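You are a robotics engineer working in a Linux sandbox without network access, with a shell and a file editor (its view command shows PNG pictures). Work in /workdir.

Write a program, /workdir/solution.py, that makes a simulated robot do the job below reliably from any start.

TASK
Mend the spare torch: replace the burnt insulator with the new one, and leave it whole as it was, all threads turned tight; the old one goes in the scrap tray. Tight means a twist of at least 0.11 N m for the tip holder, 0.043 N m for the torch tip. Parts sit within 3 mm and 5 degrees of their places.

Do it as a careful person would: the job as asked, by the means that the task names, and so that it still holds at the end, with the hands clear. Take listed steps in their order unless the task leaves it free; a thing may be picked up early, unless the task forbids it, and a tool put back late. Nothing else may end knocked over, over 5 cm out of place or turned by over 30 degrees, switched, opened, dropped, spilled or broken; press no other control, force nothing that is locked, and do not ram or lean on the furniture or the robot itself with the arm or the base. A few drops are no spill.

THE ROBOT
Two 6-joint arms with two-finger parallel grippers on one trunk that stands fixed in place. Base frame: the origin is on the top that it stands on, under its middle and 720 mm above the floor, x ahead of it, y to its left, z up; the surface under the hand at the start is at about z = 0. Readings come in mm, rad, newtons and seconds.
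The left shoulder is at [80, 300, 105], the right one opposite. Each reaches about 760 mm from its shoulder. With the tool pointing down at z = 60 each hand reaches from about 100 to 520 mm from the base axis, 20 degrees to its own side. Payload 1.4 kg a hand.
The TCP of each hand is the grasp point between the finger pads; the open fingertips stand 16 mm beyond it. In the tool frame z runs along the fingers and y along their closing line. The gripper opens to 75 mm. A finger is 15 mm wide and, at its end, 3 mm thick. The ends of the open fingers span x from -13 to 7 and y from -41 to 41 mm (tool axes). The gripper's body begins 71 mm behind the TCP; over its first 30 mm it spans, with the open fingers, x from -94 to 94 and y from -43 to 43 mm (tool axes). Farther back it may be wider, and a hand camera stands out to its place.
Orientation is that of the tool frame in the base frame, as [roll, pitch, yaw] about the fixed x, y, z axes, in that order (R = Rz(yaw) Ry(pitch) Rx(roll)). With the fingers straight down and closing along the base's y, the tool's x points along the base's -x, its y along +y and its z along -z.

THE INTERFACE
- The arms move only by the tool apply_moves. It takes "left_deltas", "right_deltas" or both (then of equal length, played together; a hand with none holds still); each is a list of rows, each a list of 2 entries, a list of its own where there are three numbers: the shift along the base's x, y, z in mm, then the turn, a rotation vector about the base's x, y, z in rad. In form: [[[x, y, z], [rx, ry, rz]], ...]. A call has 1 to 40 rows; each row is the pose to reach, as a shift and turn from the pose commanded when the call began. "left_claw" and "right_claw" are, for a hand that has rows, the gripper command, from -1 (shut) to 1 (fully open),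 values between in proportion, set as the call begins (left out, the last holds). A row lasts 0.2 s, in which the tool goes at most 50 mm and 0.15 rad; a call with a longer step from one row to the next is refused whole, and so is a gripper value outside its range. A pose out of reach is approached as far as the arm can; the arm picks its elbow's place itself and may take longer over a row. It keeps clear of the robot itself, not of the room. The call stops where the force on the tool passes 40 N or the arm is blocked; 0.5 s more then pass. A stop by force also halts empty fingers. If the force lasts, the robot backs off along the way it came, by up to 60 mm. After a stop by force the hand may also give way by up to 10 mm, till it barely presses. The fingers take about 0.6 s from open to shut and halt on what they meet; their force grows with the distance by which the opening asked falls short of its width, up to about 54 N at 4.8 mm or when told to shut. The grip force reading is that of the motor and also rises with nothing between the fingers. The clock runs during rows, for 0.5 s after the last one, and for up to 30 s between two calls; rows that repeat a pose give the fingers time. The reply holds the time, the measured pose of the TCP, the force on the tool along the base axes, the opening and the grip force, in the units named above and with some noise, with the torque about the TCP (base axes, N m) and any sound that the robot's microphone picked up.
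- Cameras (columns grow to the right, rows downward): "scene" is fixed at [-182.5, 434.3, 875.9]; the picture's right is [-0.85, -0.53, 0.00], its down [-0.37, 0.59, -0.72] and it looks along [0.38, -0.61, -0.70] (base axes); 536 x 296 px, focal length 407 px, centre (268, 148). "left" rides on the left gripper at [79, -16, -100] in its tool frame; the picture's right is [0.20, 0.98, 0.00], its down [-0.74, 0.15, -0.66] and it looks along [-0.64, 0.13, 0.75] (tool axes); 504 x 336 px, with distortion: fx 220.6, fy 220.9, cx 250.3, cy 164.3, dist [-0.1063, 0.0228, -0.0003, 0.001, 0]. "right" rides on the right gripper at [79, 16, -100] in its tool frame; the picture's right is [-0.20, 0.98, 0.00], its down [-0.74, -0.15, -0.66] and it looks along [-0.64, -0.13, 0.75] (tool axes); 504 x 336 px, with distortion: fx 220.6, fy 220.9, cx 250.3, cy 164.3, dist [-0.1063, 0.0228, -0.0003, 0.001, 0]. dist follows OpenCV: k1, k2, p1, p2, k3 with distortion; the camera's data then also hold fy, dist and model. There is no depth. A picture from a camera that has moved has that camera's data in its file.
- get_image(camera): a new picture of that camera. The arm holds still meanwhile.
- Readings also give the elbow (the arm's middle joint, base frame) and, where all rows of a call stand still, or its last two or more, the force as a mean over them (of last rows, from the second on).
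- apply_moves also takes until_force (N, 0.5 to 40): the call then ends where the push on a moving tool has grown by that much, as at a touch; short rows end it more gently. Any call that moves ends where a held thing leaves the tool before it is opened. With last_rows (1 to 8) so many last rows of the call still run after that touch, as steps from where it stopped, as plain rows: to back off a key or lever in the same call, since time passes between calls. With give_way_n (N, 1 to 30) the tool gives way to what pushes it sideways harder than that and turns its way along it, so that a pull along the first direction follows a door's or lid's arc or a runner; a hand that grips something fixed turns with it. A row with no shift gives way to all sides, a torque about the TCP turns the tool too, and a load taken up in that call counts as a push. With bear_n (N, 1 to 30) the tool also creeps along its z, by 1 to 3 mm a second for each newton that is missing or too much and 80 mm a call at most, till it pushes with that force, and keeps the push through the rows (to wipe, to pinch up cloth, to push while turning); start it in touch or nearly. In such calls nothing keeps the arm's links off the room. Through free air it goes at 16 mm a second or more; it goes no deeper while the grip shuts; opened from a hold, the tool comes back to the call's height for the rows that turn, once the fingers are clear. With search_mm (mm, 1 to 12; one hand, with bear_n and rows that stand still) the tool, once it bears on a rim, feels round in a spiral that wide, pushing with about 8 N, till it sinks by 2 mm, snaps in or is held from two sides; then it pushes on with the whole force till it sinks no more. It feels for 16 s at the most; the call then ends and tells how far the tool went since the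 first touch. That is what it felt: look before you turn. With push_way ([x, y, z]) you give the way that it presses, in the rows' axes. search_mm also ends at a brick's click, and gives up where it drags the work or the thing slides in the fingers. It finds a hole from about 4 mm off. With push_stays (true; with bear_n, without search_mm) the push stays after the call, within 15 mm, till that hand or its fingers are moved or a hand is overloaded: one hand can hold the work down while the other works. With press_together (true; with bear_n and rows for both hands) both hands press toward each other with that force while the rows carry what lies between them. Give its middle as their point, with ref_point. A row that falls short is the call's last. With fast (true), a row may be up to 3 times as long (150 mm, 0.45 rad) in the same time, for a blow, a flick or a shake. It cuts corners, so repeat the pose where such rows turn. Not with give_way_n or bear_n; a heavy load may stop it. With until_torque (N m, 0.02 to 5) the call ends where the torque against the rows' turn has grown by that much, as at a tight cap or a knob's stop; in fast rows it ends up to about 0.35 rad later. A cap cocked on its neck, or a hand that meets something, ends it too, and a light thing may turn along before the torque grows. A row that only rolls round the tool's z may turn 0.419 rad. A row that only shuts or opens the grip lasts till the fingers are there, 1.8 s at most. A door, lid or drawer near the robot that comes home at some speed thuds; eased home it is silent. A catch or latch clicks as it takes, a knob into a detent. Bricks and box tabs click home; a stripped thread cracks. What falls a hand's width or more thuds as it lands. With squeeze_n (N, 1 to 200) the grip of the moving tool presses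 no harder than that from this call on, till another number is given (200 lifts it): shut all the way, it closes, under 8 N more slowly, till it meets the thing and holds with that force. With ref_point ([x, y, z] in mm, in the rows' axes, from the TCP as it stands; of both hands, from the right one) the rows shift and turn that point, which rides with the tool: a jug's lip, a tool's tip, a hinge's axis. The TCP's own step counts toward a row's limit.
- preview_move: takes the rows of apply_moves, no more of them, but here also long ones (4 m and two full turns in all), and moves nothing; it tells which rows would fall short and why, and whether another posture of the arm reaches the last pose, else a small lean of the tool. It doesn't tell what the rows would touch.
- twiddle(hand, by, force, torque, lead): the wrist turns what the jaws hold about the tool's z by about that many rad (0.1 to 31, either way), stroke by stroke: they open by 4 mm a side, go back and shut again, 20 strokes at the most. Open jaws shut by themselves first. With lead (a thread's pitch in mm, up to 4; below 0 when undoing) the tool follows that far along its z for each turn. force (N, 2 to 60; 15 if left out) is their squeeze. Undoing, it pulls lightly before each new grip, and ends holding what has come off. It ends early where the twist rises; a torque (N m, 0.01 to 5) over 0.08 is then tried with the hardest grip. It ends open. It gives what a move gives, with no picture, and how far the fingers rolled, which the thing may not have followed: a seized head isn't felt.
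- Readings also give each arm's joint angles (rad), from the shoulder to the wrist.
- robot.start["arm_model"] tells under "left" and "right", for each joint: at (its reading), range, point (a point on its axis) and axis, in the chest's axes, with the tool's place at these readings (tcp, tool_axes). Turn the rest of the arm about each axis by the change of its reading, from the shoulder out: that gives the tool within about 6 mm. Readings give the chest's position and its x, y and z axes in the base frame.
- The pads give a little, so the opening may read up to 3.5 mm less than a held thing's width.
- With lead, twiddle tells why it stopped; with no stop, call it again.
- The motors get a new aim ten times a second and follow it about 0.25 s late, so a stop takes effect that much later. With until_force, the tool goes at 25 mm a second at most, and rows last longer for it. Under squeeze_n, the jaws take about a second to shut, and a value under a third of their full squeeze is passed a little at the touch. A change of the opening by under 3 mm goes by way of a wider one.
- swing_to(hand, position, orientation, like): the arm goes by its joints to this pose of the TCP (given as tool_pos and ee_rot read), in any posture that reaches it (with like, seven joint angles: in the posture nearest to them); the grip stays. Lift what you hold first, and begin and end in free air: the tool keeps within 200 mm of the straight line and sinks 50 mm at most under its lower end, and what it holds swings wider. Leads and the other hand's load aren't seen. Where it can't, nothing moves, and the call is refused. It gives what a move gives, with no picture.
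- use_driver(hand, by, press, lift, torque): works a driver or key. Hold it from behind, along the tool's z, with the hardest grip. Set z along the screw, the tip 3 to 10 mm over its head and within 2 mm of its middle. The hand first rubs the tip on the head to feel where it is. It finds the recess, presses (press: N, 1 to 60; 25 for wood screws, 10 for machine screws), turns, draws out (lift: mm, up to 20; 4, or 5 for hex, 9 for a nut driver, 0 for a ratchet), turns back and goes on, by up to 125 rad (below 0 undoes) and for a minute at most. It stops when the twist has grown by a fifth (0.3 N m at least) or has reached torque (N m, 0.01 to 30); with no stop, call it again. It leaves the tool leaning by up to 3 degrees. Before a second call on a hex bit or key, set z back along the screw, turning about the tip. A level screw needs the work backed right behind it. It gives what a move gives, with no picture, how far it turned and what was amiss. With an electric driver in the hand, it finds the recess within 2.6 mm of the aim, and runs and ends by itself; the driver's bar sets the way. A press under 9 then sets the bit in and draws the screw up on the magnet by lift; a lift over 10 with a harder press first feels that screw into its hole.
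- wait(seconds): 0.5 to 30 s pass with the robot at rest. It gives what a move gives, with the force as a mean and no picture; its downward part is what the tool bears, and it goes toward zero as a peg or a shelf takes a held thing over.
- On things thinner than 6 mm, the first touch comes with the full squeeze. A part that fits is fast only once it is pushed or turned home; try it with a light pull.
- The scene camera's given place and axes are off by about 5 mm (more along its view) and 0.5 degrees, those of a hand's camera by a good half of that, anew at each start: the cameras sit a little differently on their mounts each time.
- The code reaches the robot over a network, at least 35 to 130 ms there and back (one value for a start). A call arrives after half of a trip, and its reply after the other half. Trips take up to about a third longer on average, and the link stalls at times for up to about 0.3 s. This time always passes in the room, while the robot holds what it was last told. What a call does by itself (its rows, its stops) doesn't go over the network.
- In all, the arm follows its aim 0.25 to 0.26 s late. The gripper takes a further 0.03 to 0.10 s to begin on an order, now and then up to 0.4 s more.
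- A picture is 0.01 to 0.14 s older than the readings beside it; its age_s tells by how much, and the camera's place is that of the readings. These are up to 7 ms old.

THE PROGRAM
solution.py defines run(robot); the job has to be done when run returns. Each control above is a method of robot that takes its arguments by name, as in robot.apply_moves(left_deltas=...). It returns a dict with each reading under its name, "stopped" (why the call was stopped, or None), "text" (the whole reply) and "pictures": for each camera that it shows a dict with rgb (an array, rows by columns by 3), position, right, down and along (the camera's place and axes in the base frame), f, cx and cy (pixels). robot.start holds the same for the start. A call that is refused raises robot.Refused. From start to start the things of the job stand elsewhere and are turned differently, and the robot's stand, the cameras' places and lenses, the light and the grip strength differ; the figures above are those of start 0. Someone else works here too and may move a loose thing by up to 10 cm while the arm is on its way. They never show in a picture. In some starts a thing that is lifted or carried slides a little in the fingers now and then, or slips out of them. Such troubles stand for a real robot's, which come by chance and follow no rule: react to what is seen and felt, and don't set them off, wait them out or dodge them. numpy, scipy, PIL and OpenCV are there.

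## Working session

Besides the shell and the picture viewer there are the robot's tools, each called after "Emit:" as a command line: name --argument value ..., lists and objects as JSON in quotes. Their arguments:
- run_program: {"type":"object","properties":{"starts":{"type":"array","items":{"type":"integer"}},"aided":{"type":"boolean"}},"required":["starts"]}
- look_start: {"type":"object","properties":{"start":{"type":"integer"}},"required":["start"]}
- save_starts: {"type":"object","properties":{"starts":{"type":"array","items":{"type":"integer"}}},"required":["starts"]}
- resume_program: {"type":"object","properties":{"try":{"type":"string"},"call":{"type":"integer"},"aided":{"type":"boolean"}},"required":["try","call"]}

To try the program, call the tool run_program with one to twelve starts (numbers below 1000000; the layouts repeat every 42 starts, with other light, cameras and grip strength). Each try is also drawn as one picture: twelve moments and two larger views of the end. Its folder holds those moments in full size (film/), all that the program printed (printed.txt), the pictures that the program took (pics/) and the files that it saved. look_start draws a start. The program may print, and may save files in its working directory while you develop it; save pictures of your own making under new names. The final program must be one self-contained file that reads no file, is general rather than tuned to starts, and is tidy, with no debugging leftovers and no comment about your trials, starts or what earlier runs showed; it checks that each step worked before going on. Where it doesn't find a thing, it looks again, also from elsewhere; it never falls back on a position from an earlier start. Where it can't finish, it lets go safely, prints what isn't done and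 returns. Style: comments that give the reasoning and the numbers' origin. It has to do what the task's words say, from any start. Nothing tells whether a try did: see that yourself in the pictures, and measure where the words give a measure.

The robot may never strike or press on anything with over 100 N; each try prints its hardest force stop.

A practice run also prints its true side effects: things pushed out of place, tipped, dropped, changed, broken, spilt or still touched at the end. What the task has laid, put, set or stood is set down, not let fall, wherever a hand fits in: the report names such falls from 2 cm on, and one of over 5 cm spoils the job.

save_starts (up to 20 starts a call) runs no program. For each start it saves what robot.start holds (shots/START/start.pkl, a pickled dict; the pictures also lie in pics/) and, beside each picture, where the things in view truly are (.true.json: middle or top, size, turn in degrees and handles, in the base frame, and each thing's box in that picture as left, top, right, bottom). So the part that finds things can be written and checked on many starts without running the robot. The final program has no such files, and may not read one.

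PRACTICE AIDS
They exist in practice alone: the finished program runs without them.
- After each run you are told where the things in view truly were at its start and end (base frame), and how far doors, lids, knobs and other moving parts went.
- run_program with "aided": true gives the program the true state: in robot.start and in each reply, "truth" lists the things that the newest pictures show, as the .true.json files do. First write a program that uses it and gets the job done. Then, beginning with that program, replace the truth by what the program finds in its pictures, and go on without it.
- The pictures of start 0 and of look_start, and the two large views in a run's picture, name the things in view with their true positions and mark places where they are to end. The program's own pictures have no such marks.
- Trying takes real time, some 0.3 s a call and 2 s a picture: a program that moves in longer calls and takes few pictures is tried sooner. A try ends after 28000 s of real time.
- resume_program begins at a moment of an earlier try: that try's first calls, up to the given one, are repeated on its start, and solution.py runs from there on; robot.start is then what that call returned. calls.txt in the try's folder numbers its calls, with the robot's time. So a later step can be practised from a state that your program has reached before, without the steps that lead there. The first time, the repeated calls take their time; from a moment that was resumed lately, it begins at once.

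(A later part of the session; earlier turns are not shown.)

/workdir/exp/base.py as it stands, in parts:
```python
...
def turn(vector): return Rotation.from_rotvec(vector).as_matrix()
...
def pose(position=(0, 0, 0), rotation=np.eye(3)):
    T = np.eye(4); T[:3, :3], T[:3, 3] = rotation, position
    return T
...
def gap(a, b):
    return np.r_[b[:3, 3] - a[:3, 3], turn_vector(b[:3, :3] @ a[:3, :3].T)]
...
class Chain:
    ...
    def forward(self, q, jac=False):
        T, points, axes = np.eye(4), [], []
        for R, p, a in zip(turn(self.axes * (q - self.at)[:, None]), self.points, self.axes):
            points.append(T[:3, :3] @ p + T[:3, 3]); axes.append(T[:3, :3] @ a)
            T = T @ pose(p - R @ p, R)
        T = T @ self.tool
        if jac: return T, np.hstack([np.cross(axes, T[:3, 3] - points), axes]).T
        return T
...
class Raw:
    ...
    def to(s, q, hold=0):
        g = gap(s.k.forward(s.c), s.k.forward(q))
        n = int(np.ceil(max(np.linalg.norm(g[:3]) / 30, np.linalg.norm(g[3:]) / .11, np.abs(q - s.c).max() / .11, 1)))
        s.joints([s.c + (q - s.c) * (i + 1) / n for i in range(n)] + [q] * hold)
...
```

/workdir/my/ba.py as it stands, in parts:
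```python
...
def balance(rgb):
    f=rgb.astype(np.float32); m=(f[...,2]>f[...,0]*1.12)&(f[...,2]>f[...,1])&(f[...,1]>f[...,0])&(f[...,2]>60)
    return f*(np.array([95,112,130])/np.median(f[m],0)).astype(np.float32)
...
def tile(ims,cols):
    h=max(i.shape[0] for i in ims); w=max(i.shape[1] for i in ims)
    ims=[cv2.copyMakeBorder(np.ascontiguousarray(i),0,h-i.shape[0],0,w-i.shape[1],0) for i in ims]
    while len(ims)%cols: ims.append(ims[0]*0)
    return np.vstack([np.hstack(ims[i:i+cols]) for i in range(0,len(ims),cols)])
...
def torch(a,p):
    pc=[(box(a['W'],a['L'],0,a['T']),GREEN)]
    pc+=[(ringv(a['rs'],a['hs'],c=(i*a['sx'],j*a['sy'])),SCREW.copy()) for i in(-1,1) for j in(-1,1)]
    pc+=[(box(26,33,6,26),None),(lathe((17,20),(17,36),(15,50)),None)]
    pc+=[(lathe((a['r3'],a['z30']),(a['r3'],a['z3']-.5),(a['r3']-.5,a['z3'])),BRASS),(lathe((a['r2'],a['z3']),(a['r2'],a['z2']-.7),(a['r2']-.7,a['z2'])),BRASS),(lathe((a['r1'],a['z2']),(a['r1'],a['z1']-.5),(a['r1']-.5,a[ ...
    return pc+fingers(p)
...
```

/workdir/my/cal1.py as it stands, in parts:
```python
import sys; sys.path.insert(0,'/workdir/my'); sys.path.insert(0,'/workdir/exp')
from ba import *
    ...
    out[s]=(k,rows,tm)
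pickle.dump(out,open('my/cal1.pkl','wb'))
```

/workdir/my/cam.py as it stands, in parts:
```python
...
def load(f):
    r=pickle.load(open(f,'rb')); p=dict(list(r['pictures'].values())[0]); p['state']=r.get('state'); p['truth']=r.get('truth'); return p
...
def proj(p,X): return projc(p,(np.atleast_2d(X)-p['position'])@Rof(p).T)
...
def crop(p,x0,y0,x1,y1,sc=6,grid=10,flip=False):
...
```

```bash
cd /workdir; cat > my/cal2.py <<'E'
import sys; sys.path.insert(0,'/workdir/exp')
from base import *
from scipy.optimize import least_squares
np.set_printoptions(linewidth=200,precision=2,suppress=True)
D=pickle.load(open('my/cal1.pkl','rb'))
def mk(k,x,q,use):
    dq=x[:6]*use[0]; B=pose(x[6:9]*use[1],turn(x[9:12]*use[2])); E=pose(x[12:15]*use[3],turn(x[15:18]*use[4]))
    S=pose([60,-300,105])
    return S@B@np.linalg.inv(S)@k.forward(q+dq)@E
sg=np.r_[[.04]*6,[10]*3,[.04]*3,[3]*3,[.02]*3]
for name,use in [('joints',(1,0,0,0,0)),('joints+shift',(1,1,0,0,0)),('base',(0,1,1,0,0)),('joints+base',(1,1,1,0,0)),('joints+tool',(1,0,0,1,1)),('all',(1,1,1,1,1))]:
    print(name)
    for s,(k,rows,tm) in D.items():
        def res(x): return np.r_[np.concatenate([gap(mk(k,x,q,use),T)/[1,1,.7,.004,.004,.004] for q,dq,Tr,T in rows]),x/sg]
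        r=least_squares(res,np.zeros(18),x_scale=sg); e=r.fun[:-18].reshape(-1,6)*[1,1,.7,.229,.229,.229]
        x=r.x*np.r_[[1e3]*6,1,1,1,[1e3]*3,1,1,1,[1e3]*3]
        print(f'{s:3d} {len(rows)} cost{r.cost:6.1f}',np.sqrt((e**2).mean(0)),np.round(x[np.repeat(use,[6,3,3,3,3])>0]).astype(int))
E
python my/cal2.py
```

```text
joints
  0 16 cost 245.5 [2.6  2.93 1.48 0.46 0.51 0.19] [ 60 -44  37 -57  16 137]
  2 16 cost  17.9 [0.74 0.57 0.45 0.08 0.1  0.18] [-2 -1  6  2  7 16]
  3 16 cost  28.7 [0.88 0.68 0.57 0.22 0.12 0.15] [ 25  -1   3  -8  13 -31]
  5 16 cost  39.2 [1.06 0.62 0.99 0.12 0.18 0.14] [  9 -12  17 -16   4  58]
  6 16 cost  28.1 [0.95 0.52 0.5  0.2  0.12 0.16] [-17  12  -1  10 -46 -65]
  9 16 cost  73.7 [1.34 1.55 0.87 0.32 0.16 0.2 ] [-26  21  -6  41   4 -56]
 12 16 cost  57.9 [1.01 1.28 0.86 0.24 0.25 0.19] [-37  13   0  32 -28 -26]
 20 16 cost  31.2 [0.83 1.07 0.46 0.14 0.17 0.17] [-39   5   6  19 -26 -42]
joints+shift
  0 16 cost  91.5 [1.29 1.42 0.86 0.34 0.38 0.18] [-19   0 -16 -50   8  59 -22   5  -4]
  2 16 cost  17.2 [0.66 0.57 0.45 0.08 0.1  0.18] [-2 -1 -5 12  7 17  0  0 -2]
  3 16 cost  22.5 [0.62 0.52 0.56 0.21 0.08 0.15] [  5   1 -10   2  12 -51  -4   3  -3]
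  5 16 cost  22.9 [0.77 0.54 0.58 0.13 0.16 0.14] [ -3   2  -2 -12   4  46  -5  -1  -1]
  6 16 cost  25.3 [0.81 0.5  0.43 0.2  0.13 0.16] [-21   8  -6  20 -46 -69   0   2  -2]
  9 16 cost  45.9 [0.84 0.94 0.57 0.31 0.19 0.2 ] [ -4   9  -5  53   4 -33   9   1  -3]
 12 16 cost  39.5 [0.87 0.76 0.59 0.22 0.24 0.19] [-17  -1  -4  49 -28  -6   7   0  -4]
 20 16 cost  18.7 [0.6  0.52 0.38 0.12 0.16 0.17] [-12  -2  -1  33 -26 -16   7  -1  -3]
base
  0 16 cost 295.2 [3.49 1.54 2.36 0.37 0.59 0.18] [-16  27 -14  41 -49 -78]
  2 16 cost  24.3 [0.77 0.89 0.49 0.09 0.14 0.18] [ -4   0   0  -9  -1 -18]
  3 16 cost  52.7 [1.11 1.77 0.35 0.17 0.19 0.17] [  8  -6  -2  -7 -16  54]
  5 16 cost  95.7 [2.38 1.29 0.96 0.19 0.25 0.18] [-14   9  -4   8  -7 -47]
  6 16 cost 258.5 [3.89 1.93 1.54 0.49 0.33 0.3 ] [ 7 -7  2  7 44 47]
  9 16 cost 342.7 [3.6  1.52 2.99 0.52 0.35 0.27] [ 13 -15  12 -49  15  26]
 12 16 cost 206.7 [2.01 1.6  2.34 0.56 0.24 0.22] [ -4  -7   8 -16  46 -11]
 20 16 cost  95.9 [1.83 1.05 1.34 0.37 0.15 0.19] [  1  -8   4 -12  35   4]
joints+base
  0 16 cost  64.9 [0.88 1.03 0.33 0.31 0.39 0.2 ] [-12   9 -15 -52 -19  57 -19   1  -4 -15 -24 -12]
  2 16 cost  14.7 [0.57 0.52 0.3  0.09 0.11 0.18] [-1  3 -4 12 -2 16  2 -1 -2 -3 -9 -1]
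  3 16 cost   9.9 [0.42 0.39 0.28 0.06 0.05 0.16] [  2  17  -8   1  -4 -52  -1   1  -3  -1 -23   2]
  5 16 cost  15.3 [0.63 0.43 0.29 0.12 0.13 0.15] [ -1  -3  -3 -11 -11  47  -2  -3  -1 -12 -11  -1]
  6 16 cost  17.0 [0.66 0.44 0.23 0.12 0.1  0.16] [-11  13  -7  21 -63 -69   3   0  -3  -4 -17 -11]
  9 16 cost  39.2 [0.76 0.8  0.45 0.31 0.13 0.21] [ -1  -3  -6  56  -6 -31  11   0  -4 -14  -6  -1]
 12 16 cost  24.5 [0.65 0.61 0.3  0.14 0.18 0.2 ] [-10  -1  -3  49 -51  -8  10  -3  -4 -15 -18 -10]
 20 16 cost  15.4 [0.5  0.49 0.26 0.1  0.14 0.17] [ -7  -6  -2  34 -35 -18   8  -2  -4  -8  -7  -7]
joints+tool
  0 16 cost 222.5 [2.6  2.54 1.47 0.44 0.5  0.19] [ 53 -53  53 -66   7 106  -2   1  -2  10   1  24]
  2 16 cost  16.9 [0.71 0.59 0.42 0.07 0.09 0.18] [-3  0  2  6  5 12  0  0  1  2 -2  3]
  3 16 cost  27.4 [0.89 0.67 0.57 0.18 0.14 0.15] [ 26  -4   3  -8  14 -24   0   0   0  -1   3  -5]
  5 16 cost  30.6 [1.03 0.6  0.81 0.14 0.09 0.14] [10 -6  7 -6  4 47  0  0  1  0 -8 11]
  6 16 cost  24.9 [0.95 0.57 0.54 0.14 0.09 0.16] [-16  11  -4  12 -43 -51   0   0   1  -5   1 -12]
  9 16 cost  70.3 [1.43 1.45 0.75 0.31 0.18 0.2 ] [-28  17   5  33   3 -46  -1   0  -1   1   1 -12]
 12 16 cost  49.3 [0.99 1.1  1.   0.19 0.15 0.18] [-36  17  -8  38 -22 -19   1   1   1  -7  -3  -6]
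 20 16 cost  25.5 [0.83 0.91 0.54 0.11 0.09 0.17] [-39   9   1  23 -23 -34   0   0   1  -4  -4  -9]
all
  0 16 cost  53.4 [0.71 0.99 0.31 0.27 0.35 0.2 ] [-17  -5 -10 -56 -27  39 -19   1  -4 -22 -18 -17   0   2  -1   8   4   7]
  2 16 cost  12.6 [0.56 0.46 0.25 0.07 0.08 0.18] [ -1   8  -2  12  -6  14   2  -1  -3   0 -13  -1   0   0  -1   3  -3   4]
  3 16 cost   9.4 [0.4  0.35 0.29 0.06 0.05 0.16] [  2  18  -7  -2  -3 -42  -2   1  -3   0 -23   2   0  -1  -1  -1   0  -9]
  5 16 cost  11.6 [0.61 0.37 0.28 0.08 0.07 0.15] [ -1   7  -2  -8 -12  39  -2  -3  -2  -5 -16  -1   0   0  -1   0  -6  10]
  6 16 cost  14.2 [0.65 0.39 0.25 0.09 0.05 0.16] [-10  12  -4  19 -59 -55   2   1  -4  -5 -17 -10   0  -1  -1  -4  -1 -12]
  9 16 cost  37.2 [0.71 0.78 0.42 0.3  0.12 0.22] [ -1  -4  -6  57 -10 -25  12   0  -5 -14  -7  -1   0  -1  -1   3   0  -5]
 12 16 cost  18.5 [0.63 0.53 0.33 0.08 0.1  0.2 ] [ -9  13  -2  50 -47  -6  10  -2  -5  -5 -25  -9   0   0  -2  -4  -6  -1]
 20 16 cost  12.5 [0.51 0.42 0.27 0.09 0.06 0.17] [ -7   3   0  34 -33 -14   8  -1  -5  -2 -10  -7   0   0  -2  -2  -5  -3]
```

```bash
cd /workdir; cat > my/m8.py <<'E'
import sys; sys.path.insert(0,'/workdir/my')
from ba import *
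ims=[]
for s,k in zip((0,2,3,5,6,9,12,20),(1,2,3,4,1,2,3,15)):
    start,log=pickle.load(open(f'runs/012_start{s}/log.pkl','rb'))
    P=[r['pictures']['right']['rgb'] for n,a,r in log if n=='get_image']
    f=P[k].astype(np.float32); m=(f[...,2]>f[...,0]*1.12)&(f[...,2]>f[...,1])&(f[...,1]>f[...,0])&(f[...,2]>60)
    print(s,np.median(f[m],0),m.mean().round(2))
    ims.append(np.clip(balance(P[k]),0,255).astype(np.uint8)[::-1,::-1,::-1])
cv2.imwrite('my/m.png',tile(ims,3))
E
python my/m8.py
```

```text
0 [ 98. 116. 133.] 0.44
2 [ 87. 102. 115.] 0.38
3 [102. 110. 117.] 0.1
5 [101. 112. 122.] 0.4
6 [ 89. 103. 118.] 0.52
9 [ 97. 115. 129.] 0.45
12 [ 97. 117. 129.] 0.47
20 [ 89. 103. 116.] 0.47
```

View /workdir/my/m.png

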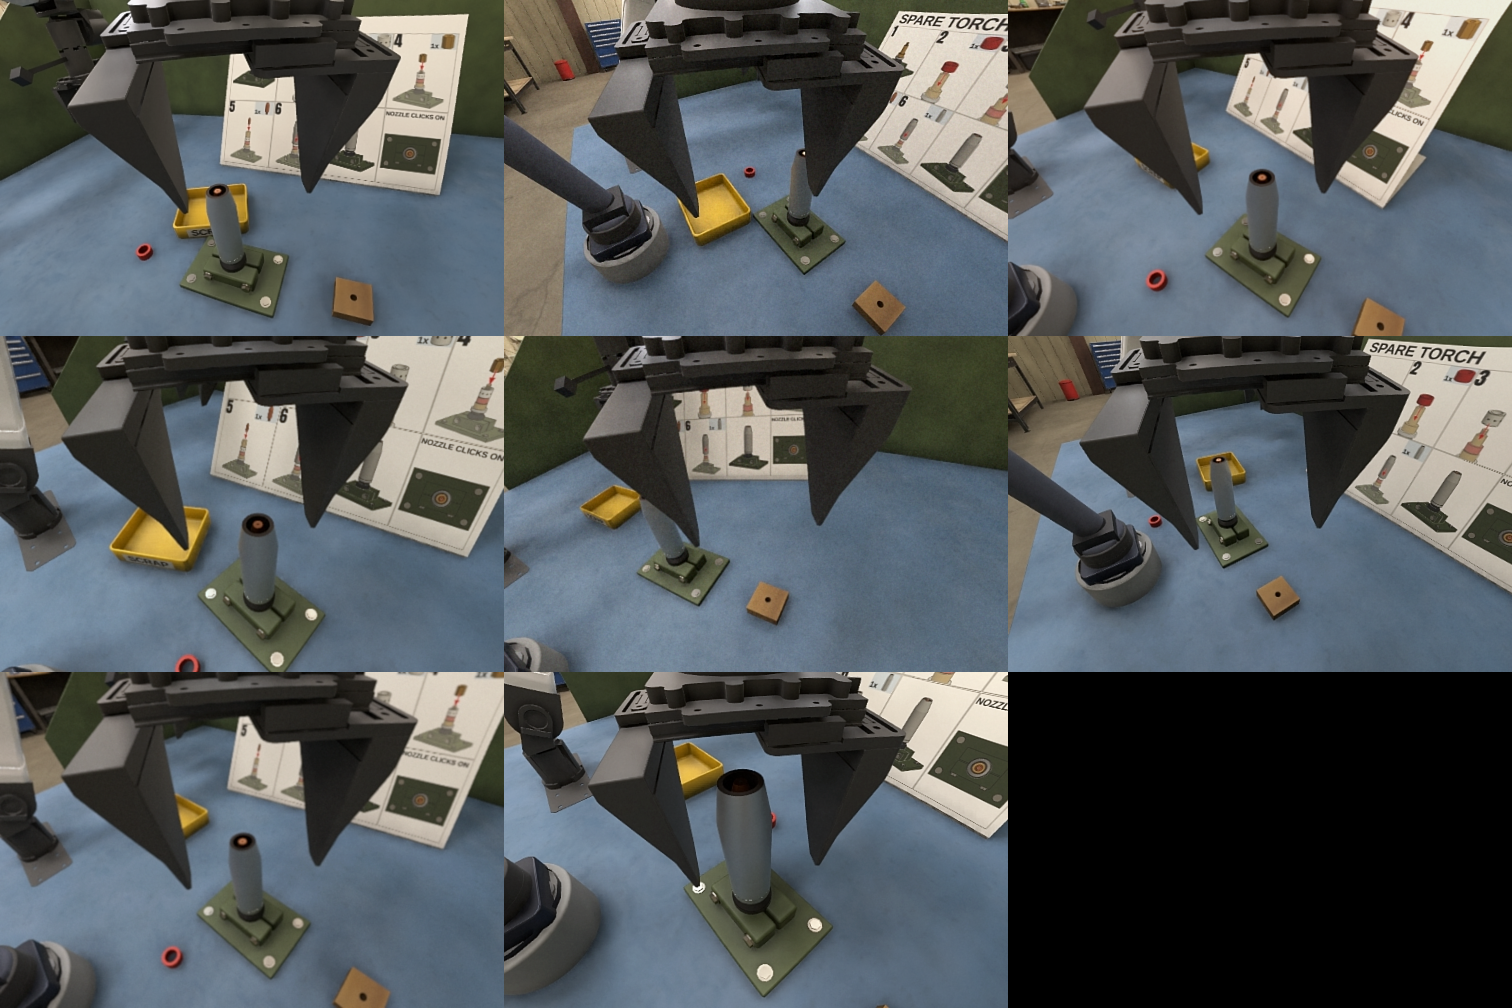

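```bash
cd /workdir; cat > my/env.py <<'E'
import sys; sys.path.insert(0,'/workdir/my')
from cam import *
ims=[]
for n in ('side','front'):
    p=load(f'runs/011_start2/{n}.pkl'); st=p['state']
    Rt=Rot.from_euler('xyz',st['right_ee_rot']).as_matrix(); t=np.array(st['right_tool_pos'])
    im=cv2.resize(np.clip(p['rgb'][:,:,::-1]*1.6,0,255).astype(np.uint8),None,fx=4,fy=4,interpolation=cv2.INTER_CUBIC)
    U=[]
    for z in range(-200,21,20):
        for a in range(-120,121,20):
            X=[a,0,z] if n=='side' else [0,a,z]
            uv=(proj(p,Rt@X+t)[0]+.5)*4; U.append(uv)
            cv2.circle(im,tuple(map(int,uv)),4 if (a%100==0 and z%100==0) else 2,(0,255,255) if a and z else (0,0,255),-1)
    U=np.array(U); x0,y0=np.maximum(U.min(0),0).astype(int); x1,y1=U.max(0).astype(int)
    ims.append(im[y0:y1,x0:x1][::-1,::-1]); print(n,Rt.T@(p['position']-t))
h=max(i.shape[0] for i in ims)
im=np.hstack([cv2.copyMakeBorder(np.ascontiguousarray(i),0,h-i.shape[0],0,0,0) for i in ims]); s=1500/im.shape[1]
cv2.imwrite('my/m.png',cv2.resize(im,None,fx=s,fy=s,interpolation=cv2.INTER_AREA))
E
python my/env.py
```

```text
side [  31.69792661  326.57904268 -125.36778027]
front [-326.23496958   25.49121516 -125.13210049]
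```

View /workdir/my/m.png

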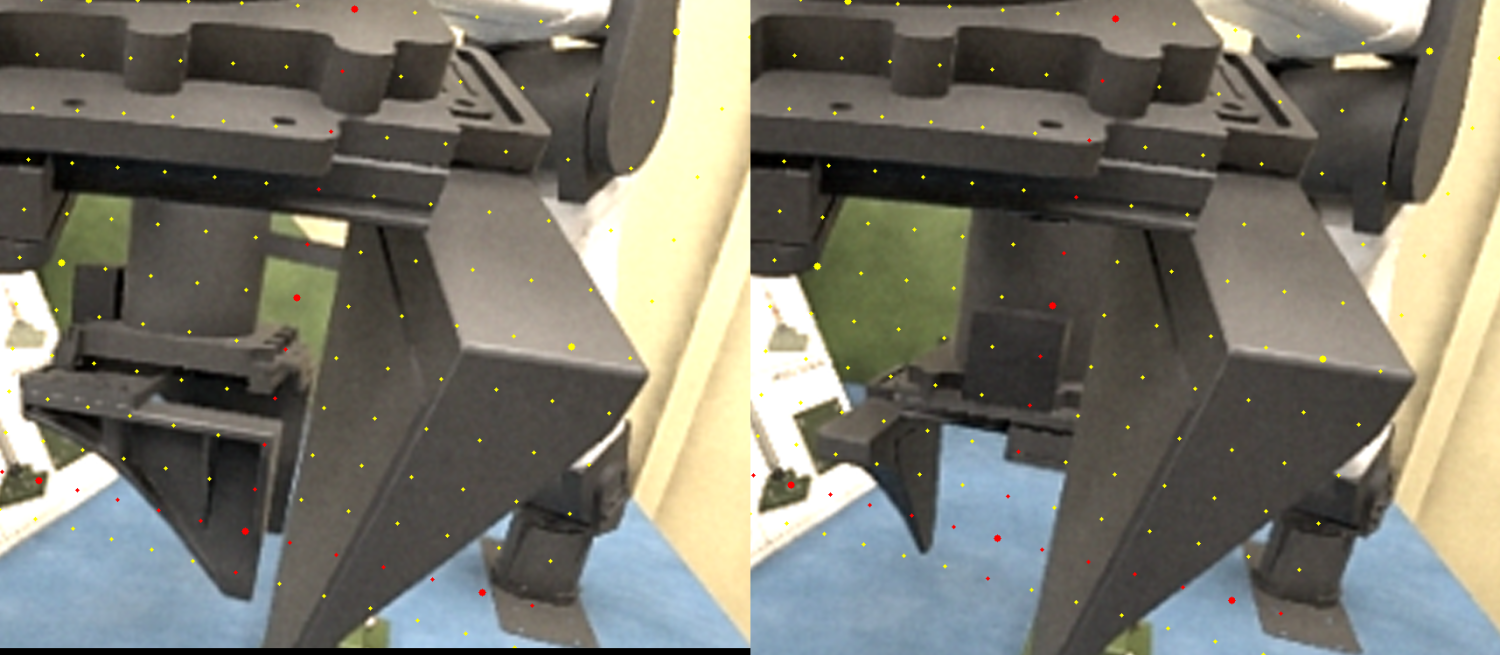

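```bash
cd /workdir; df -h . | tail -1; du -sh runs; ls runs/012_start0/pics | head -8; cat runs/012_start0/calls.txt | sed -n 28,33p; cat > my/col.py <<'E'
import sys; sys.path.insert(0,'/workdir/my')
from ba import *
ims=[]
for f,b in [('007_start1/k',(205,95,295,190)),('009_start1/b',(205,90,295,200)),('009_start1/f',(205,75,295,150)),('009_start1/k',(120,10,270,110))]:
    p=load(f'runs/{f}.pkl'); p['rgb']=np.clip(balance(p['rgb']),0,255).astype(np.uint8)
    ims.append(crop(p,*b,sc=5,grid=0)[::-1,::-1])
h=max(i.shape[0] for i in ims)
cv2.imwrite('my/m.png',np.hstack([cv2.copyMakeBorder(np.ascontiguousarray(i),0,h-i.shape[0],0,0,0) for i in ims]))
E
python my/col.py
```

```text
/dev/vda        252G  1.7G   80G   3% /
251M	runs
000_left.json
000_left.png
000_right.json
000_right.png
000_scene.json
000_scene.png
035_right.json
035_right.png
28 37.5 s apply_moves
29 37.6 s get_image
30 39.8 s apply_moves
31 39.8 s get_image
32 42.0 s apply_moves
33 42.1 s get_image
```

View /workdir/my/m.png

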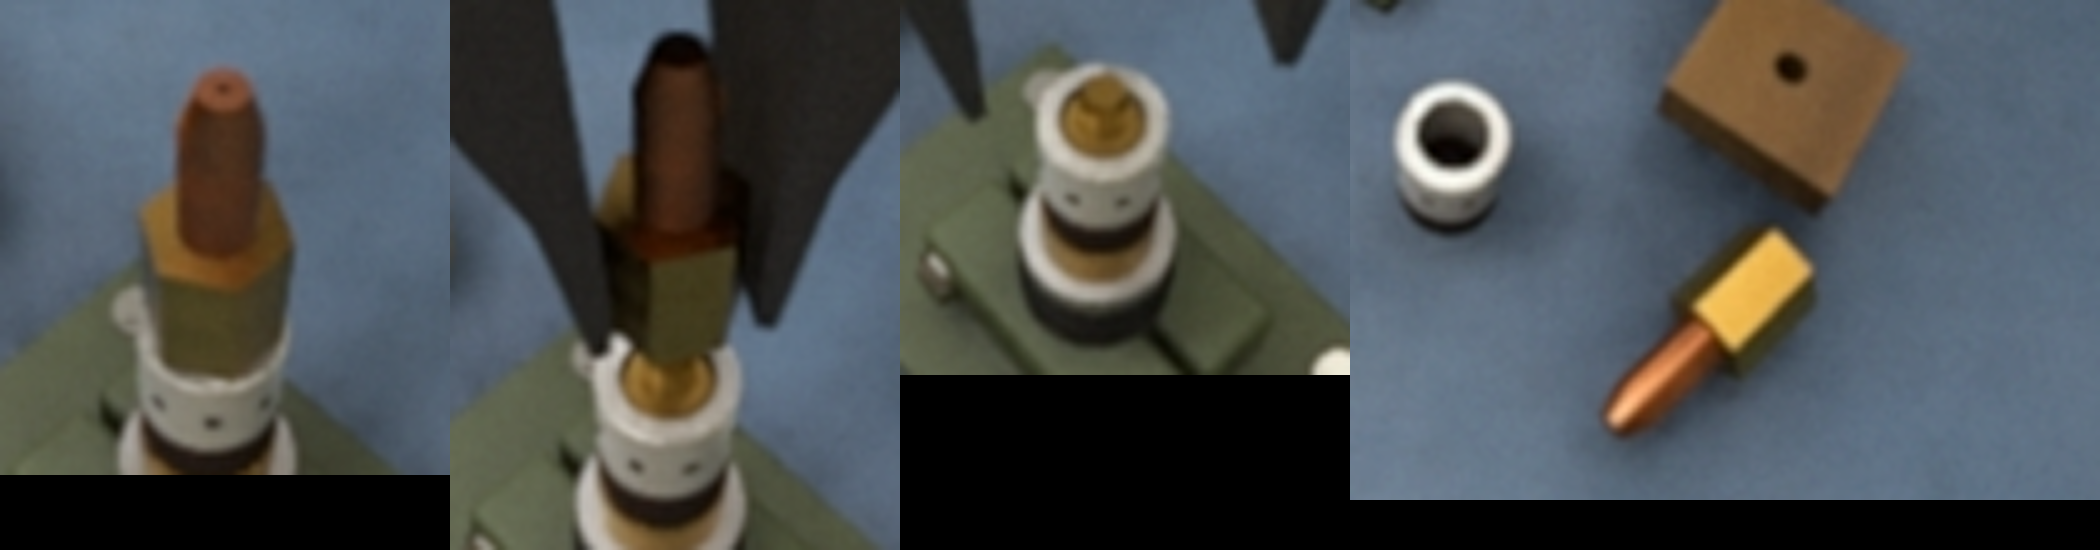

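```bash
cd /workdir/src; cat > a_head.py <<'E'
"""Mend the spare torch: swap its burnt insulator for the new one and put it together again.

From the stem up the torch is: insulator, gas diffuser, tip holder (the tip rides in it) and
nozzle.  The parts come off in turn and stand on the bench, the burnt insulator goes in the scrap
tray, and they go back on in reverse order.

The arm's readings are off by millimetres and degrees, so all fine work is guided by the hand
camera: outlines of known shapes are fitted to the picture's edges.  The torch's base plate is the
landmark that tells where the hand truly is.  The last millimetre is found by feel.

Lengths are in mm, angles in rad, forces in N.  A pose is a 4 x 4 matrix.
"""
from collections import namedtuple

import cv2
import numpy as np
from numpy.linalg import inv, norm
from scipy.ndimage import map_coordinates
from scipy.spatial.transform import Rotation


class Trouble(Exception):
    """A step did not work."""


# ------------------------------------------------------------------------------------- geometry

UP = np.array([0.0, 0.0, 1.0])


def turn(vector):
    return Rotation.from_rotvec(vector).as_matrix()


def pose(position=(0, 0, 0), rotation=np.eye(3)):
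    matrix = np.eye(4)
    matrix[:3, :3], matrix[:3, 3] = rotation, position
    return matrix


def spin(angle):
    """A turn about the z axis, as a pose."""
    return pose(rotation=turn(angle * UP))


def carry(frame, points):
    return points @ frame[:3, :3].T + frame[:3, 3]


def gap(start, end):
    """Shift and rotation vector, in the outer axes, that take one pose to the other."""
    rotation = Rotation.from_matrix(end[:3, :3] @ start[:3, :3].T)
    return np.r_[end[:3, 3] - start[:3, 3], rotation.as_rotvec()]


def nudged(start, step):
    return pose(start[:3, 3] + step[:3], turn(step[3:]) @ start[:3, :3])


def raised(start, height):
    return pose(height * UP) @ start


def pointing_down(yaw, lean=0.0):
    """Tool axes with the fingers down, leaning away from the camera's side."""
    return turn(yaw * UP) @ turn([0, -lean, 0]) @ np.diag([-1.0, 1.0, -1.0])


def grid(step, x, y=0, z=0):
    """Offsets on a grid that reaches so far to both sides along each axis."""
    axes = [step * np.arange(-int(half / step), int(half / step) + 1) for half in (x, y, z)]
    return np.stack(np.meshgrid(*axes), -1).reshape(-1, 3).astype(float)


def lathe(*profile, sides=40):
    """Corners of a turned body, from (radius, height) pairs."""
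    angles = np.arange(sides) * 2 * np.pi / sides
    return np.vstack([np.c_[r * np.cos(angles), r * np.sin(angles), np.full(sides, z)]
                      for r, z in profile])


def box(half_x, half_y, bottom, top):
    return np.array([[i * half_x, j * half_y, z]
                     for z in (bottom, top) for i in (-1, 1) for j in (-1, 1)], float)


E
cat > b_things.py <<'E'
# --------------------------------------------------------------------------------------- things
# A shape is a list of convex pieces, (corners, key); later pieces hide earlier ones.  The key is
# a weighting of red, green and blue that rises from the piece to what lies round it.  All sizes
# were measured in pictures from the hand cameras.

GREEN = (-0.65, 0, 1)       # blind to shadows on the blue bench
YELLOW = (-0.7, 0, 0.7)
RED = (-0.7, 0.7, 0)
BRIGHT = (0, 0, -1)
WHITE = (-1, 0, 0.4)
DARK = (0.3, 0.4, 0.3)
FINGER = (-0.5, 0, 1)
ANY_EDGE = (0, 0, 0)        # metal mirrors its surroundings, so any step in colour counts
NO_EDGE = None              # the piece only hides others

TORCH_BASE = (
    [(box(40.16, 60.17, 2.44, 6.19), GREEN)]
    + [(lathe((6.15, 8.93)) + [28 * i, 48 * j, 0], BRIGHT) for i in (-1, 1) for j in (-1, 1)]
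    + [(box(25, 32, 6, 26), NO_EDGE), (lathe((16.5, 20), (16.5, 36), (14.5, 50)), NO_EDGE)])
STEM = lathe((10.8, 50), (10.8, 62), (6.8, 91), (3.9, 100))
STEM_TOP = 100.0
TRAY = [(box(55, 45, 0, 28), YELLOW)]
TRAY_FLOOR = 4.0
TRUNK_RADIUS = 55.0


class Part:
    """A turned part of the torch.  Its frame has the origin in the middle of its foot.

    seat: height of the foot on the torch.  rim: height of the foot where it can first catch when
    put on.  pinch: height over the foot at which the finger pads take it.
    """

    def __init__(self, name, shape, seat, rim, pinch, width, squeeze):
        self.name, self.shape, self.seat, self.rim = name, shape, seat, rim
        self.pinch, self.width, self.squeeze = pinch, width, squeeze
        self.corners = np.vstack([corners for corners, _ in shape])
        self.height = self.corners[:, 2].max()
        self.radius = norm(self.corners[:, :2], axis=1).max()
        self.place = None       # pose on the bench or the torch; None while held or lost


def ring(height, key):
    return [(lathe((10.5, 0), (10.5, height)), key), (lathe((7.1, height)), ANY_EDGE)]


def torch_parts():
    """The parts from the top down, and the new insulator.

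    The fingertips end 6 mm beyond the pinch, so they stay 3.5 mm or more clear of what is below.
    The nozzle is taken low, since it has to rise 90 mm and the arm reaches only so high.
    """
    nozzle = [(lathe((14.45, 0), (14.45, 67.2), (10.27, 88)), ANY_EDGE), (lathe((7.8, 88)), DARK)]
    holder = [(lathe((9.2, 0), (9.2, 22)), ANY_EDGE),
              (lathe((4.83, 22), (4.83, 39.9), (2.87, 46)), ANY_EDGE)]
    return (Part('nozzle', nozzle, seat=50, rim=92, pinch=16, width=29, squeeze=35),
            Part('tip holder', holder, seat=92, rim=100, pinch=11, width=18.5, squeeze=35),
            Part('gas diffuser', ring(18, WHITE), seat=74, rim=91, pinch=11, width=21, squeeze=25),
            Part('burnt insulator', ring(12, ANY_EDGE), seat=62, rim=91, pinch=9.5, width=21,
                 squeeze=25),
            Part('new insulator', ring(12, RED), seat=62, rim=91, pinch=9.5, width=21, squeeze=25))


PINCH_POINT = np.array([0.0, 0.0, 10.0])        # in the tool frame, 6 mm short of the fingertips
FULLY_OPEN = 75.0


def finger_piece(side, opening, *sections):
    """Part of a finger, from cross-sections (z, least x, greatest x, thickness) in tool axes."""
    return np.array([[x, side * (opening / 2 + 0.25 + y), z]
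                     for z, *xs, thickness in sections for x in xs for y in (0, thickness)])


def gripper_shape(opening):
    tips = [finger_piece(side, opening, (16, -4.85, 6, 2.73), (-20, -37.4, 7.48, 8.12))
            for side in (-1, 1)]
    roots = [finger_piece(side, opening, (-7, -28, 9, 9), (-50, -90, 12, 47)) for side in (-1, 1)]
    rail = box(53, 60, -85, -55) - [41, 0, 0]
    return [(tip, FINGER) for tip in tips] + [(piece, NO_EDGE) for piece in roots + [rail]]


def gripper_points(opening):
    """Points on the underside of the hand, at most 8 mm apart, to test for room."""
    def patch(x0, x1, y0, y1, z):
        return [(x, y, z) for x in np.linspace(x0, x1, int((x1 - x0) / 8) + 2)
                for y in np.linspace(y0, y1, int((y1 - y0) / 8) + 2)]

    half, finger = opening / 2, []
    for z in np.linspace(16, -45, 10):
        back, front, thickness = (np.interp(-z, [-16, 20, 45], values)
                                  for values in ([-5, -37, -90], [6, 8, 12], [3, 8, 47]))
        finger += patch(back, front, half, half + thickness, z)
    body = patch(-94, 12, -half - 47, half + 47, -55)
    camera = patch(60, 94, -32, 32, -85) + patch(12, 60, -32, 32, -110)
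    return np.vstack([finger, np.multiply(finger, [1, -1, 1]), body, camera])


E
cat > c_view.py <<'E'
# --------------------------------------------------------------------------------------- seeing

Fit = namedtuple('Fit', 'pose share count')     # share of the outline's points that met an edge


class View:
    """A picture from a hand camera, undistorted and colour-balanced on the blue bench top."""

    SIZE = (600, 400)                           # room for the picture once it is undistorted
    MIDDLE = np.array([300.0, 200.0])
    BENCH_COLOUR = np.array([95.0, 112.0, 130.0])

    def __init__(self, picture, tool, mount, opening):
        self.tool, self.mount, self.opening, self.focus = tool, mount, opening, picture['f']
        lens = np.array([[self.focus, 0, picture['cx']],
                         [0, picture.get('fy', self.focus), picture['cy']], [0, 0, 1]])
        ideal = np.array([[self.focus, 0, self.MIDDLE[0]], [0, self.focus, self.MIDDLE[1]],
                          [0, 0, 1]])
        maps = cv2.initUndistortRectifyMap(lens, np.array(picture.get('dist', np.zeros(5)), float),
                                           None, ideal, self.SIZE, cv2.CV_32FC1)
        rgb = np.asarray(picture['rgb'], np.float32)
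        rgb *= (self.BENCH_COLOUR / self.bench_colour(rgb)).astype(np.float32)
        self.image = cv2.remap(cv2.GaussianBlur(rgb, (0, 0), 0.6), *maps, cv2.INTER_CUBIC)
        self.valid = cv2.erode(cv2.remap(np.ones(rgb.shape[:2], np.uint8), *maps,
                                         cv2.INTER_NEAREST), np.ones((7, 7), np.uint8)) > 0
        red, green, blue = np.moveaxis(cv2.GaussianBlur(self.image, (0, 0), 0.8), 2, 0)
        # The bench has blue = 1.37 red, in light and in shade; grey things have about 1.
        self.bench = (blue > 1.17 * red) & (blue > 1.05 * green) & (blue > 55)
        self.colours = {GREEN: (green > 1.2 * blue) & (green > red) & (green > 30),
                        YELLOW: (green > 1.8 * blue) & (green > 0.65 * red) & (red > 90),
                        RED: (red > 1.6 * green) & (red > 1.4 * blue) & (red > 70)}

    @staticmethod
    def bench_colour(rgb):
        """The bench is the bluest large thing in sight."""
        pixels = rgb[::4, ::4].reshape(-1, 3)
        pixels = pixels[pixels[:, 2] > 60]
        blueness = pixels[:, 2] / (pixels[:, 0] + 1)
        return np.median(pixels[blueness > 0.93 * np.percentile(blueness, 85)], 0)

    @property
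    def camera(self):
        return self.tool @ self.mount

    def project(self, points):
        seen = carry(inv(self.camera), points)
        return self.MIDDLE + self.focus * seen[..., :2] / np.maximum(seen[..., 2:], 5)

    def on_level(self, pixels, height):
        """Where the rays through these pixels meet a level plane; nan if they never do."""
        rays = np.c_[(pixels - self.MIDDLE) / self.focus, np.ones(len(pixels))]
        rays, origin = rays @ self.camera[:3, :3].T, self.camera[:3, 3]
        drop = np.where(rays[:, 2] < -0.1, rays[:, 2], np.nan)
        return origin + rays * ((height - origin[2]) / drop)[:, None]

    def sample(self, image, pixels):
        columns = np.clip(np.rint(pixels[..., 0]), 0, self.SIZE[0] - 1).astype(int)
        rows = np.clip(np.rint(pixels[..., 1]), 0, self.SIZE[1] - 1).astype(int)
        return image[rows, columns]

    def fingers(self):
        return [carry(self.tool, corners) for corners, _ in gripper_shape(self.opening)]

    def open_sight(self, hidden):
        """Mask of the pixels that none of these convex bodies covers."""
        covered = np.zeros(self.valid.shape, np.uint8)
        for corners in hidden:
            hull = cv2.convexHull(np.rint(self.project(corners)).astype(np.int32))
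            cv2.fillConvexPoly(covered, hull, 1)
        return self.valid & (cv2.dilate(covered, np.ones((3, 3), np.uint8)) == 0)

    def outline(self, shape, place):
        """Points along the shape's outline, with their outward normals in the picture and keys."""
        hulls, found = [], []
        for corners, _ in shape:
            corners = carry(place, corners)
            pixels = self.project(corners)
            order = cv2.convexHull(pixels.astype(np.float32), returnPoints=False)[:, 0]
            sides = np.roll(pixels[order], -1, 0) - pixels[order]
            lengths = norm(sides, axis=1) + 1e-9
            hulls.append((corners[order], pixels[order], lengths,
                          sides[:, ::-1] * [1, -1] / lengths[:, None]))
        for index, ((_, key), (corners, _, lengths, normals)) in enumerate(zip(shape, hulls)):
            if key is NO_EDGE:
                continue
            ends = np.cumsum(lengths)
            along = np.arange(0, ends[-1], max(1.5, ends[-1] / 400))
            side = np.searchsorted(ends, along, 'right')
            back = ((ends[side] - along) / lengths[side])[:, None]
            points = corners[side] * back + corners[(side + 1) % len(corners)] * (1 - back)
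            pixels, free = self.project(points), np.ones(len(points), bool)
            for _, rim, _, outward in hulls[index + 1:]:
                free &= (pixels @ outward.T - (rim * outward).sum(1)).max(1) > 1.5
            found.append((points[free], normals[side][free], np.tile(key, (free.sum(), 1))))
        return [np.vstack(column) for column in zip(*found)]

    @staticmethod
    def contrast(change, keys):
        """How much a change of colour, from inside to outside, is like the edge looked for."""
        unkeyed = np.hypot(0.5 * change.mean(-1), change[..., 2] - change[..., 0])
        return np.where(keys.any(-1), (change * keys).sum(-1), unkeyed)

    def search(self, shape, places, offsets, hidden):
        """Of these poses, each shifted by each offset, the one whose outline meets most edges."""
        sight, best = self.open_sight(hidden), (-np.inf, None)
        for place in places:
            points, normals, keys = (values[::2] for values in self.outline(shape, place))
            pixels = self.project(points + offsets[:, None])
            change = (self.sample(self.image, pixels + 2 * normals)
                      - self.sample(self.image, pixels - 2 * normals))
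            edges = np.clip(self.contrast(change, keys), -25, 25) * self.sample(sight, pixels)
            scores = edges.mean(1)
            if scores.max() > best[0]:
                best = scores.max(), pose(offsets[scores.argmax()]) @ place
        return best[1]

    def edges(self, pixels, normals, keys, reach):
        """Distance along each normal to the best edge within reach, and a weight for it."""
        steps = np.arange(-reach - 1.5, reach + 1.51, 0.5)
        x, y = np.moveaxis(pixels[:, None] + normals[:, None] * steps[:, None], 2, 0)
        profile = np.stack([map_coordinates(self.image[..., c], [y, x], order=1)
                            for c in range(3)], -1)
        slope, steps = self.contrast(profile[:, 4:] - profile[:, :-4], keys[:, None]), steps[2:-2]
        before, here, after = slope[:, :-2], slope[:, 1:-1], slope[:, 2:]
        peaks = np.where((here >= before) & (here > after) & (here > 6), here, 0)
        best = (np.sqrt(peaks) * np.exp(-0.5 * (steps[1:-1] / reach) ** 2)).argmax(1)
        before, here, after, peaks = (values[np.arange(len(best)), best]
                                      for values in (before, here, after, peaks))
        vertex = 0.25 * (before - after) / np.minimum(before - 2 * here + after, -1e-6)
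        return steps[1:-1][best] + np.clip(vertex, -0.5, 0.5), np.minimum(peaks / 20, 1)

    def fit(self, shape, place, frame, spread, hidden, reaches=(4, 3, 2, 1.5, 1.5)):
        """Move a shape onto the picture's edges.

        It may shift along and turn about the axes of frame; spread holds the six standard
        deviations with which it is expected to.  reaches: how far (px) each round looks for edges.
        """
        sight, spread, state = self.open_sight(hidden), np.array(spread, float), np.zeros(6)
        to_camera, fitted = inv(self.camera), place
        for reach in reaches:
            points, normals, keys = self.outline(shape, fitted)
            visible = self.sample(sight, self.project(points))
            if visible.sum() < 12:
                return Fit(place, 0.0, 0)
            points, normals, keys = points[visible], normals[visible], keys[visible]
            miss, weights = self.edges(self.project(points), normals, keys, reach)
            seen = carry(to_camera, points)
            pull = np.c_[normals, -(normals * seen[:, :2]).sum(1) / seen[:, 2]]
            pull = self.focus / seen[:, 2:] * pull @ (to_camera @ frame)[:3, :3]
            slopes = np.c_[pull, np.cross(carry(inv(frame), points), pull)] * spread
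            step = np.zeros(6)
            for _ in range(4):
                # Cauchy weights: edges that belong to something else count for little.
                robust = weights / (1 + ((miss - slopes @ step) / (0.3 * reach)) ** 2)
                weighted = slopes.T * robust / (0.5 * reach) ** 2
                step = np.linalg.solve(weighted @ slopes + np.eye(6), weighted @ miss - state)
            state += step
            shift, rotation = np.split(state * spread, 2)
            fitted = frame @ pose(shift, turn(rotation)) @ inv(frame) @ place
        met = (weights > 0.35) & (np.abs(miss - slopes @ step) < 0.9)
        self.drawn.append((self.project(points), met))  #DEV
        return Fit(fitted, met.mean(), len(met))

    def patches(self, colour, height, least, most):
        """Middles of the patches of a colour that cover so many mm2 of the plane at a height."""
        mask = cv2.morphologyEx(self.colours[colour].astype(np.uint8), cv2.MORPH_CLOSE,
                                np.ones((3, 3), np.uint8))
        found = []
        for contour in cv2.findContours(mask, cv2.RETR_EXTERNAL, cv2.CHAIN_APPROX_SIMPLE)[0]:
            rim = self.on_level(cv2.convexHull(contour)[:, 0].astype(float), height)
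            if len(rim) > 2 and (norm(rim, axis=1) < 800).all():
                moments = cv2.moments(rim[:, :2].astype(np.float32))
                if least < moments['m00'] < most:
                    found.append(np.array([moments['m10'], moments['m01'], 0]) / moments['m00'])
        return found


E
sed -i 's/^        self.tool, self.mount, self.opening, self.focus = tool, mount, opening, picture\[.f.\]$/&\n        self.drawn = []  #DEV/' c_view.py
cat > d_hand.py <<'E'
# --------------------------------------------------------------------------------------- moving

class Chain:
    """Kinematics of one arm, as its motors read it."""

    SCALE = np.array([1, 1, 1, 200, 200, 200.0])        # a turn counts like a 200 mm lever

    def __init__(self, start, side):
        model, chest = start['arm_model'][side], np.array(start['chest position'])
        self.used = [i for i, axis in enumerate(model['axis']) if np.any(axis)]
        self.at = np.array(model['at'])[self.used]
        self.low, self.high = np.array(model['range'])[self.used].T
        self.points = np.array(model['point'])[self.used] + chest
        self.axes = np.array(model['axis'])[self.used]
        self.axes /= norm(self.axes, axis=1)[:, None]
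        self.tool = pose(model['tcp'] + chest,
                         Rotation.from_matrix(np.transpose(model['tool_axes'])).as_matrix())

    def linkage(self, joints):
        """The tool's pose and its Jacobian."""
        link, points, axes = np.eye(4), [], []
        for rotation, point, axis in zip(turn(self.axes * (joints - self.at)[:, None]),
                                         self.points, self.axes):
            points.append(carry(link, point))
            axes.append(link[:3, :3] @ axis)
            link = link @ pose(point - rotation @ point, rotation)
        tool = link @ self.tool
        return tool, np.c_[np.cross(axes, tool[:3, 3] - points), axes].T

    def forward(self, joints):
        return self.linkage(joints)[0]

    def inverse(self, target, joints):
        """Joint angles for a pose, found from these on; None if there are none."""
        for _ in range(25):
            tool, slopes = self.linkage(joints)
            error, slopes = gap(tool, target) * self.SCALE, slopes * self.SCALE[:, None]
            if np.abs(error).max() < 0.01:
                return joints
            step = np.linalg.solve(slopes.T @ slopes + np.eye(6), slopes.T @ error)
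            joints = joints + step * min(1, 0.5 / np.abs(step).max())
        return None


class Hand:
    """One arm with its gripper and camera.  Its poses are true ones, as far as they are known."""

    # Expected errors of the readings: six joint offsets, then shift and turn of the arm's foot.
    # The foot's are wide, since the torch's first sighting defines the frame that is worked in.
    ERROR_SPREAD = np.array([.02, .015, .015, .04, .04, .06, 20, 20, 4, .012, .012, .06])
    PLAY = np.array([0.8, 0.8, 0.6, 0.004, 0.004, 0.004])       # what the gears' backlash adds

    def __init__(self, robot, side):
        self.robot, self.side, self.chain = robot, side, Chain(robot.start, side)
        self.shoulder = self.chain.points[0] * [1, 1, 0]
        self.read(robot.start)
        self.command = self.joints.copy()
        # Friction keeps each joint this far behind its command, until measure_friction knows better.
        self.lag = np.array([0.007, 0.008, 0.014, 0.012, 0.012, 0.011])
        self.errors, self.remainder, self.sightings = np.zeros(12), np.zeros(6), {}
        picture = robot.start['pictures'][side]
        axes = Rotation.from_matrix(np.c_[picture['right'], picture['down'], picture['along']])
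        self.mount = inv(self.chain.forward(self.joints)) @ pose(picture['position'],
                                                                 axes.as_matrix())
        self.part, self.hold = None, None       # what it holds, and that part's pose in the tool

    def read(self, reply):
        def value(name):
            return np.array(reply[f'{self.side}_{name}'], float)

        # The tool's pose is given more finely than the joint angles, so they are refined from it.
        tool = pose(value('tool_pos'), Rotation.from_euler('xyz', value('ee_rot')).as_matrix())
        rough = value('joint angles')[self.chain.used]
        fine = self.chain.inverse(tool, rough)
        self.joints = rough if fine is None else fine
        self.opening, self.moment = float(value('opening')), value('moment')
        self.reply = reply

    # Where the hand truly is.

    def foot(self):
        rotation = turn(self.errors[9:])
        return pose(self.errors[6:9] + self.shoulder - rotation @ self.shoulder, rotation)

    def pose_at(self, joints):
        return nudged(self.foot() @ self.chain.forward(joints + self.errors[:6]), self.remainder)

    @property
    def pose(self):
        return self.pose_at(self.joints)

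    def sighted(self, true_pose):
        """Learn from a pose that the camera measured: fit the arm's errors to all such poses."""
        self.sightings[tuple(np.round(self.joints / 0.25))] = self.joints, true_pose
        self.remainder = np.zeros(6)
        for _ in range(2):
            rows, misses = [np.diag(1 / self.ERROR_SPREAD)], [-self.errors / self.ERROR_SPREAD]
            foot = self.foot()
            for joints, seen in self.sightings.values():
                tool, slopes = self.chain.linkage(joints + self.errors[:6])
                tool = foot @ tool
                by_foot = np.eye(6)
                by_foot[:3, 3:] = np.cross(np.eye(3), tool[:3, 3] - self.shoulder).T
                rows.append(np.c_[np.kron(np.eye(2), foot[:3, :3]) @ slopes, by_foot]
                            / self.PLAY[:, None])
                misses.append(gap(tool, seen) / self.PLAY)
            self.errors = self.errors + np.linalg.lstsq(np.vstack(rows), np.concatenate(misses),
                                                        rcond=None)[0]
        self.remainder = gap(self.pose, true_pose)

    def look(self):
        picture = self.robot.get_image(camera=self.side)['pictures'][self.side]
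        return View(picture, self.pose, self.mount, self.opening)

    # What it can reach.

    def bearing(self, point):
        return np.arctan2(point[1] - self.shoulder[1], point[0] - self.shoulder[0])

    def joints_for(self, target, margin=0.03):
        """Joint angles that put the tool at a pose, or None if that is out of reach."""
        bearing = self.bearing(target[:3, 3])
        roll = bearing - np.arctan2(-target[1, 1] * 0 - target[0, 1], target[1, 1])
        guess = np.array([bearing, 0.4, 1.3, 1.2, np.pi / 2, (roll + np.pi) % (2 * np.pi) - np.pi])
        joints = self.chain.inverse(inv(self.foot()) @ nudged(target, -self.remainder), guess)
        if joints is None:
            return None
        joints = joints - self.errors[:6]
        inside = (joints > self.chain.low + margin) & (joints < self.chain.high - margin)
        return joints if inside.all() else None

    def joints_near(self, target):
        """As joints_for, but the fingers may lean outward, which lets the arm reach higher."""
        outward = turn(self.bearing(target[:3, 3]) * UP)[:, 0]
        for lean in np.arange(0, 0.9, 0.04):
            joints = self.joints_for(nudged(target, np.r_[0, 0, 0, lean * np.cross(outward, UP)]))
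            if joints is not None:
                return joints
        raise Trouble(f'the {self.side} hand cannot reach {target[:3, 3].round()}')

    def line(self, start, end, stride=8.0):
        """Joint angles along a straight line, leaving out its start."""
        step = gap(start, end)
        count = int(max(norm(step[:3]) / stride, norm(step[3:]) / 0.08)) + 1
        return [self.joints_near(nudged(start, step * (i + 1) / count)) for i in range(count)]

    # Moves.

    def rows(self, commands):
        start = self.chain.forward(self.command)
        steps = [gap(start, self.chain.forward(joints)) for joints in commands]
        return {f'{self.side}_deltas': [[step[:3].tolist(), step[3:].tolist()] for step in steps]}

    def send(self, commands, **options):
        """Command these joint angles in turn.  Returns why the robot stopped early, or None."""
        fine, last = [], self.command
        for joints in commands:
            step = gap(self.chain.forward(last), self.chain.forward(joints))
            count = int(max(norm(step[:3]) / 40, norm(step[3:]) / 0.13)) + 1    # a row's limits
            fine += [last + (joints - last) * (i + 1) / count for i in range(count)]
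            last = joints
        for first in range(0, len(fine), 40):
            batch = fine[first:first + 40]
            self.read(self.robot.apply_moves(**self.rows(batch), **options))
            self.command = batch[-1]
            if self.reply['stopped'] or 'bear_n' in options:
                self.command = self.joints.copy()       # the robot has taken up where it stands
            if self.reply['stopped']:
                return self.reply['stopped']
        return None

    def follow(self, path, rest=3, free=True, **options):
        """Take the joints along a path, commanding each one ahead by what its friction holds back.

        The wrist needs some rows of rest to arrive.  After a free move, where nothing but friction
        holds the joints back, the place they got to tells where the command stands.
        """
        commands, way, anchor = [], np.zeros(6), self.joints
        for joints in path:
            moved = np.abs(joints - anchor) > 0.0015
            way, anchor = np.where(moved, np.sign(joints - anchor), way), np.where(moved, joints,
                                                                                   anchor)
            commands.append(np.clip(joints + way * self.lag, self.chain.low + 0.005,
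                                    self.chain.high - 0.005))
        stopped = self.send(commands + commands[-1:] * rest, **options)
        if free and stopped:
            raise Trouble(f'the {self.side} hand ran into something')
        if free and rest:
            slack = self.command - self.joints
            expected = np.where(way == 0, np.clip(slack, -self.lag, self.lag), way * self.lag)
            self.command = self.command + 0.7 * (expected - slack)
        return stopped

    def go(self, target, within=1.5, tries=3, **options):
        """Go straight to a pose through free air, correcting until the readings say it is there."""
        for _ in range(tries):
            error = gap(self.pose, target)
            if norm(error[:3]) < within and norm(error[3:]) < 0.01 * within + 0.004:
                break
            self.follow(self.line(self.pose, target), **options)
            print('      go', error.round(1)[:3], '->', (gap(self.pose, target) * [1, 1, 1, 57, 57, 57]).round(1))  #DEV

    def relax(self):
        """Command the pose that the arm has, so that it presses on nothing."""
        self.send([self.joints.copy()])

    def open_to(self, opening):
        self.send([self.command] * 2, **{f'{self.side}_claw': 2 * opening / FULLY_OPEN - 1})

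    def shut(self, squeeze):
        self.send([self.command] * 5, squeeze_n=squeeze, **{f'{self.side}_claw': -1})

    def measure_friction(self):
        """Swing all joints a little, there and back: they fall short by their lag both ways."""
        middle, swing = self.joints.copy(), 0.04 * np.array([1, -1, -1, -1, 1, 1])
        short = []
        for target in (middle + swing, middle - swing, middle + swing):
            start = self.command
            self.send([start + (target - start) * min(i / 4, 1) for i in range(1, 10)])
            short.append((target - self.joints) * np.sign(target - middle))
        self.lag = np.clip((short[0] + 2 * short[1] + short[2]) / 4, 0.003, 0.025)


E
sed -i 's/np.arctan2(-target\[1, 1\] \* 0 - target\[0, 1\], target\[1, 1\])/np.arctan2(-target[0, 1], target[1, 1])/' d_hand.py
```

```text
(no output)
```

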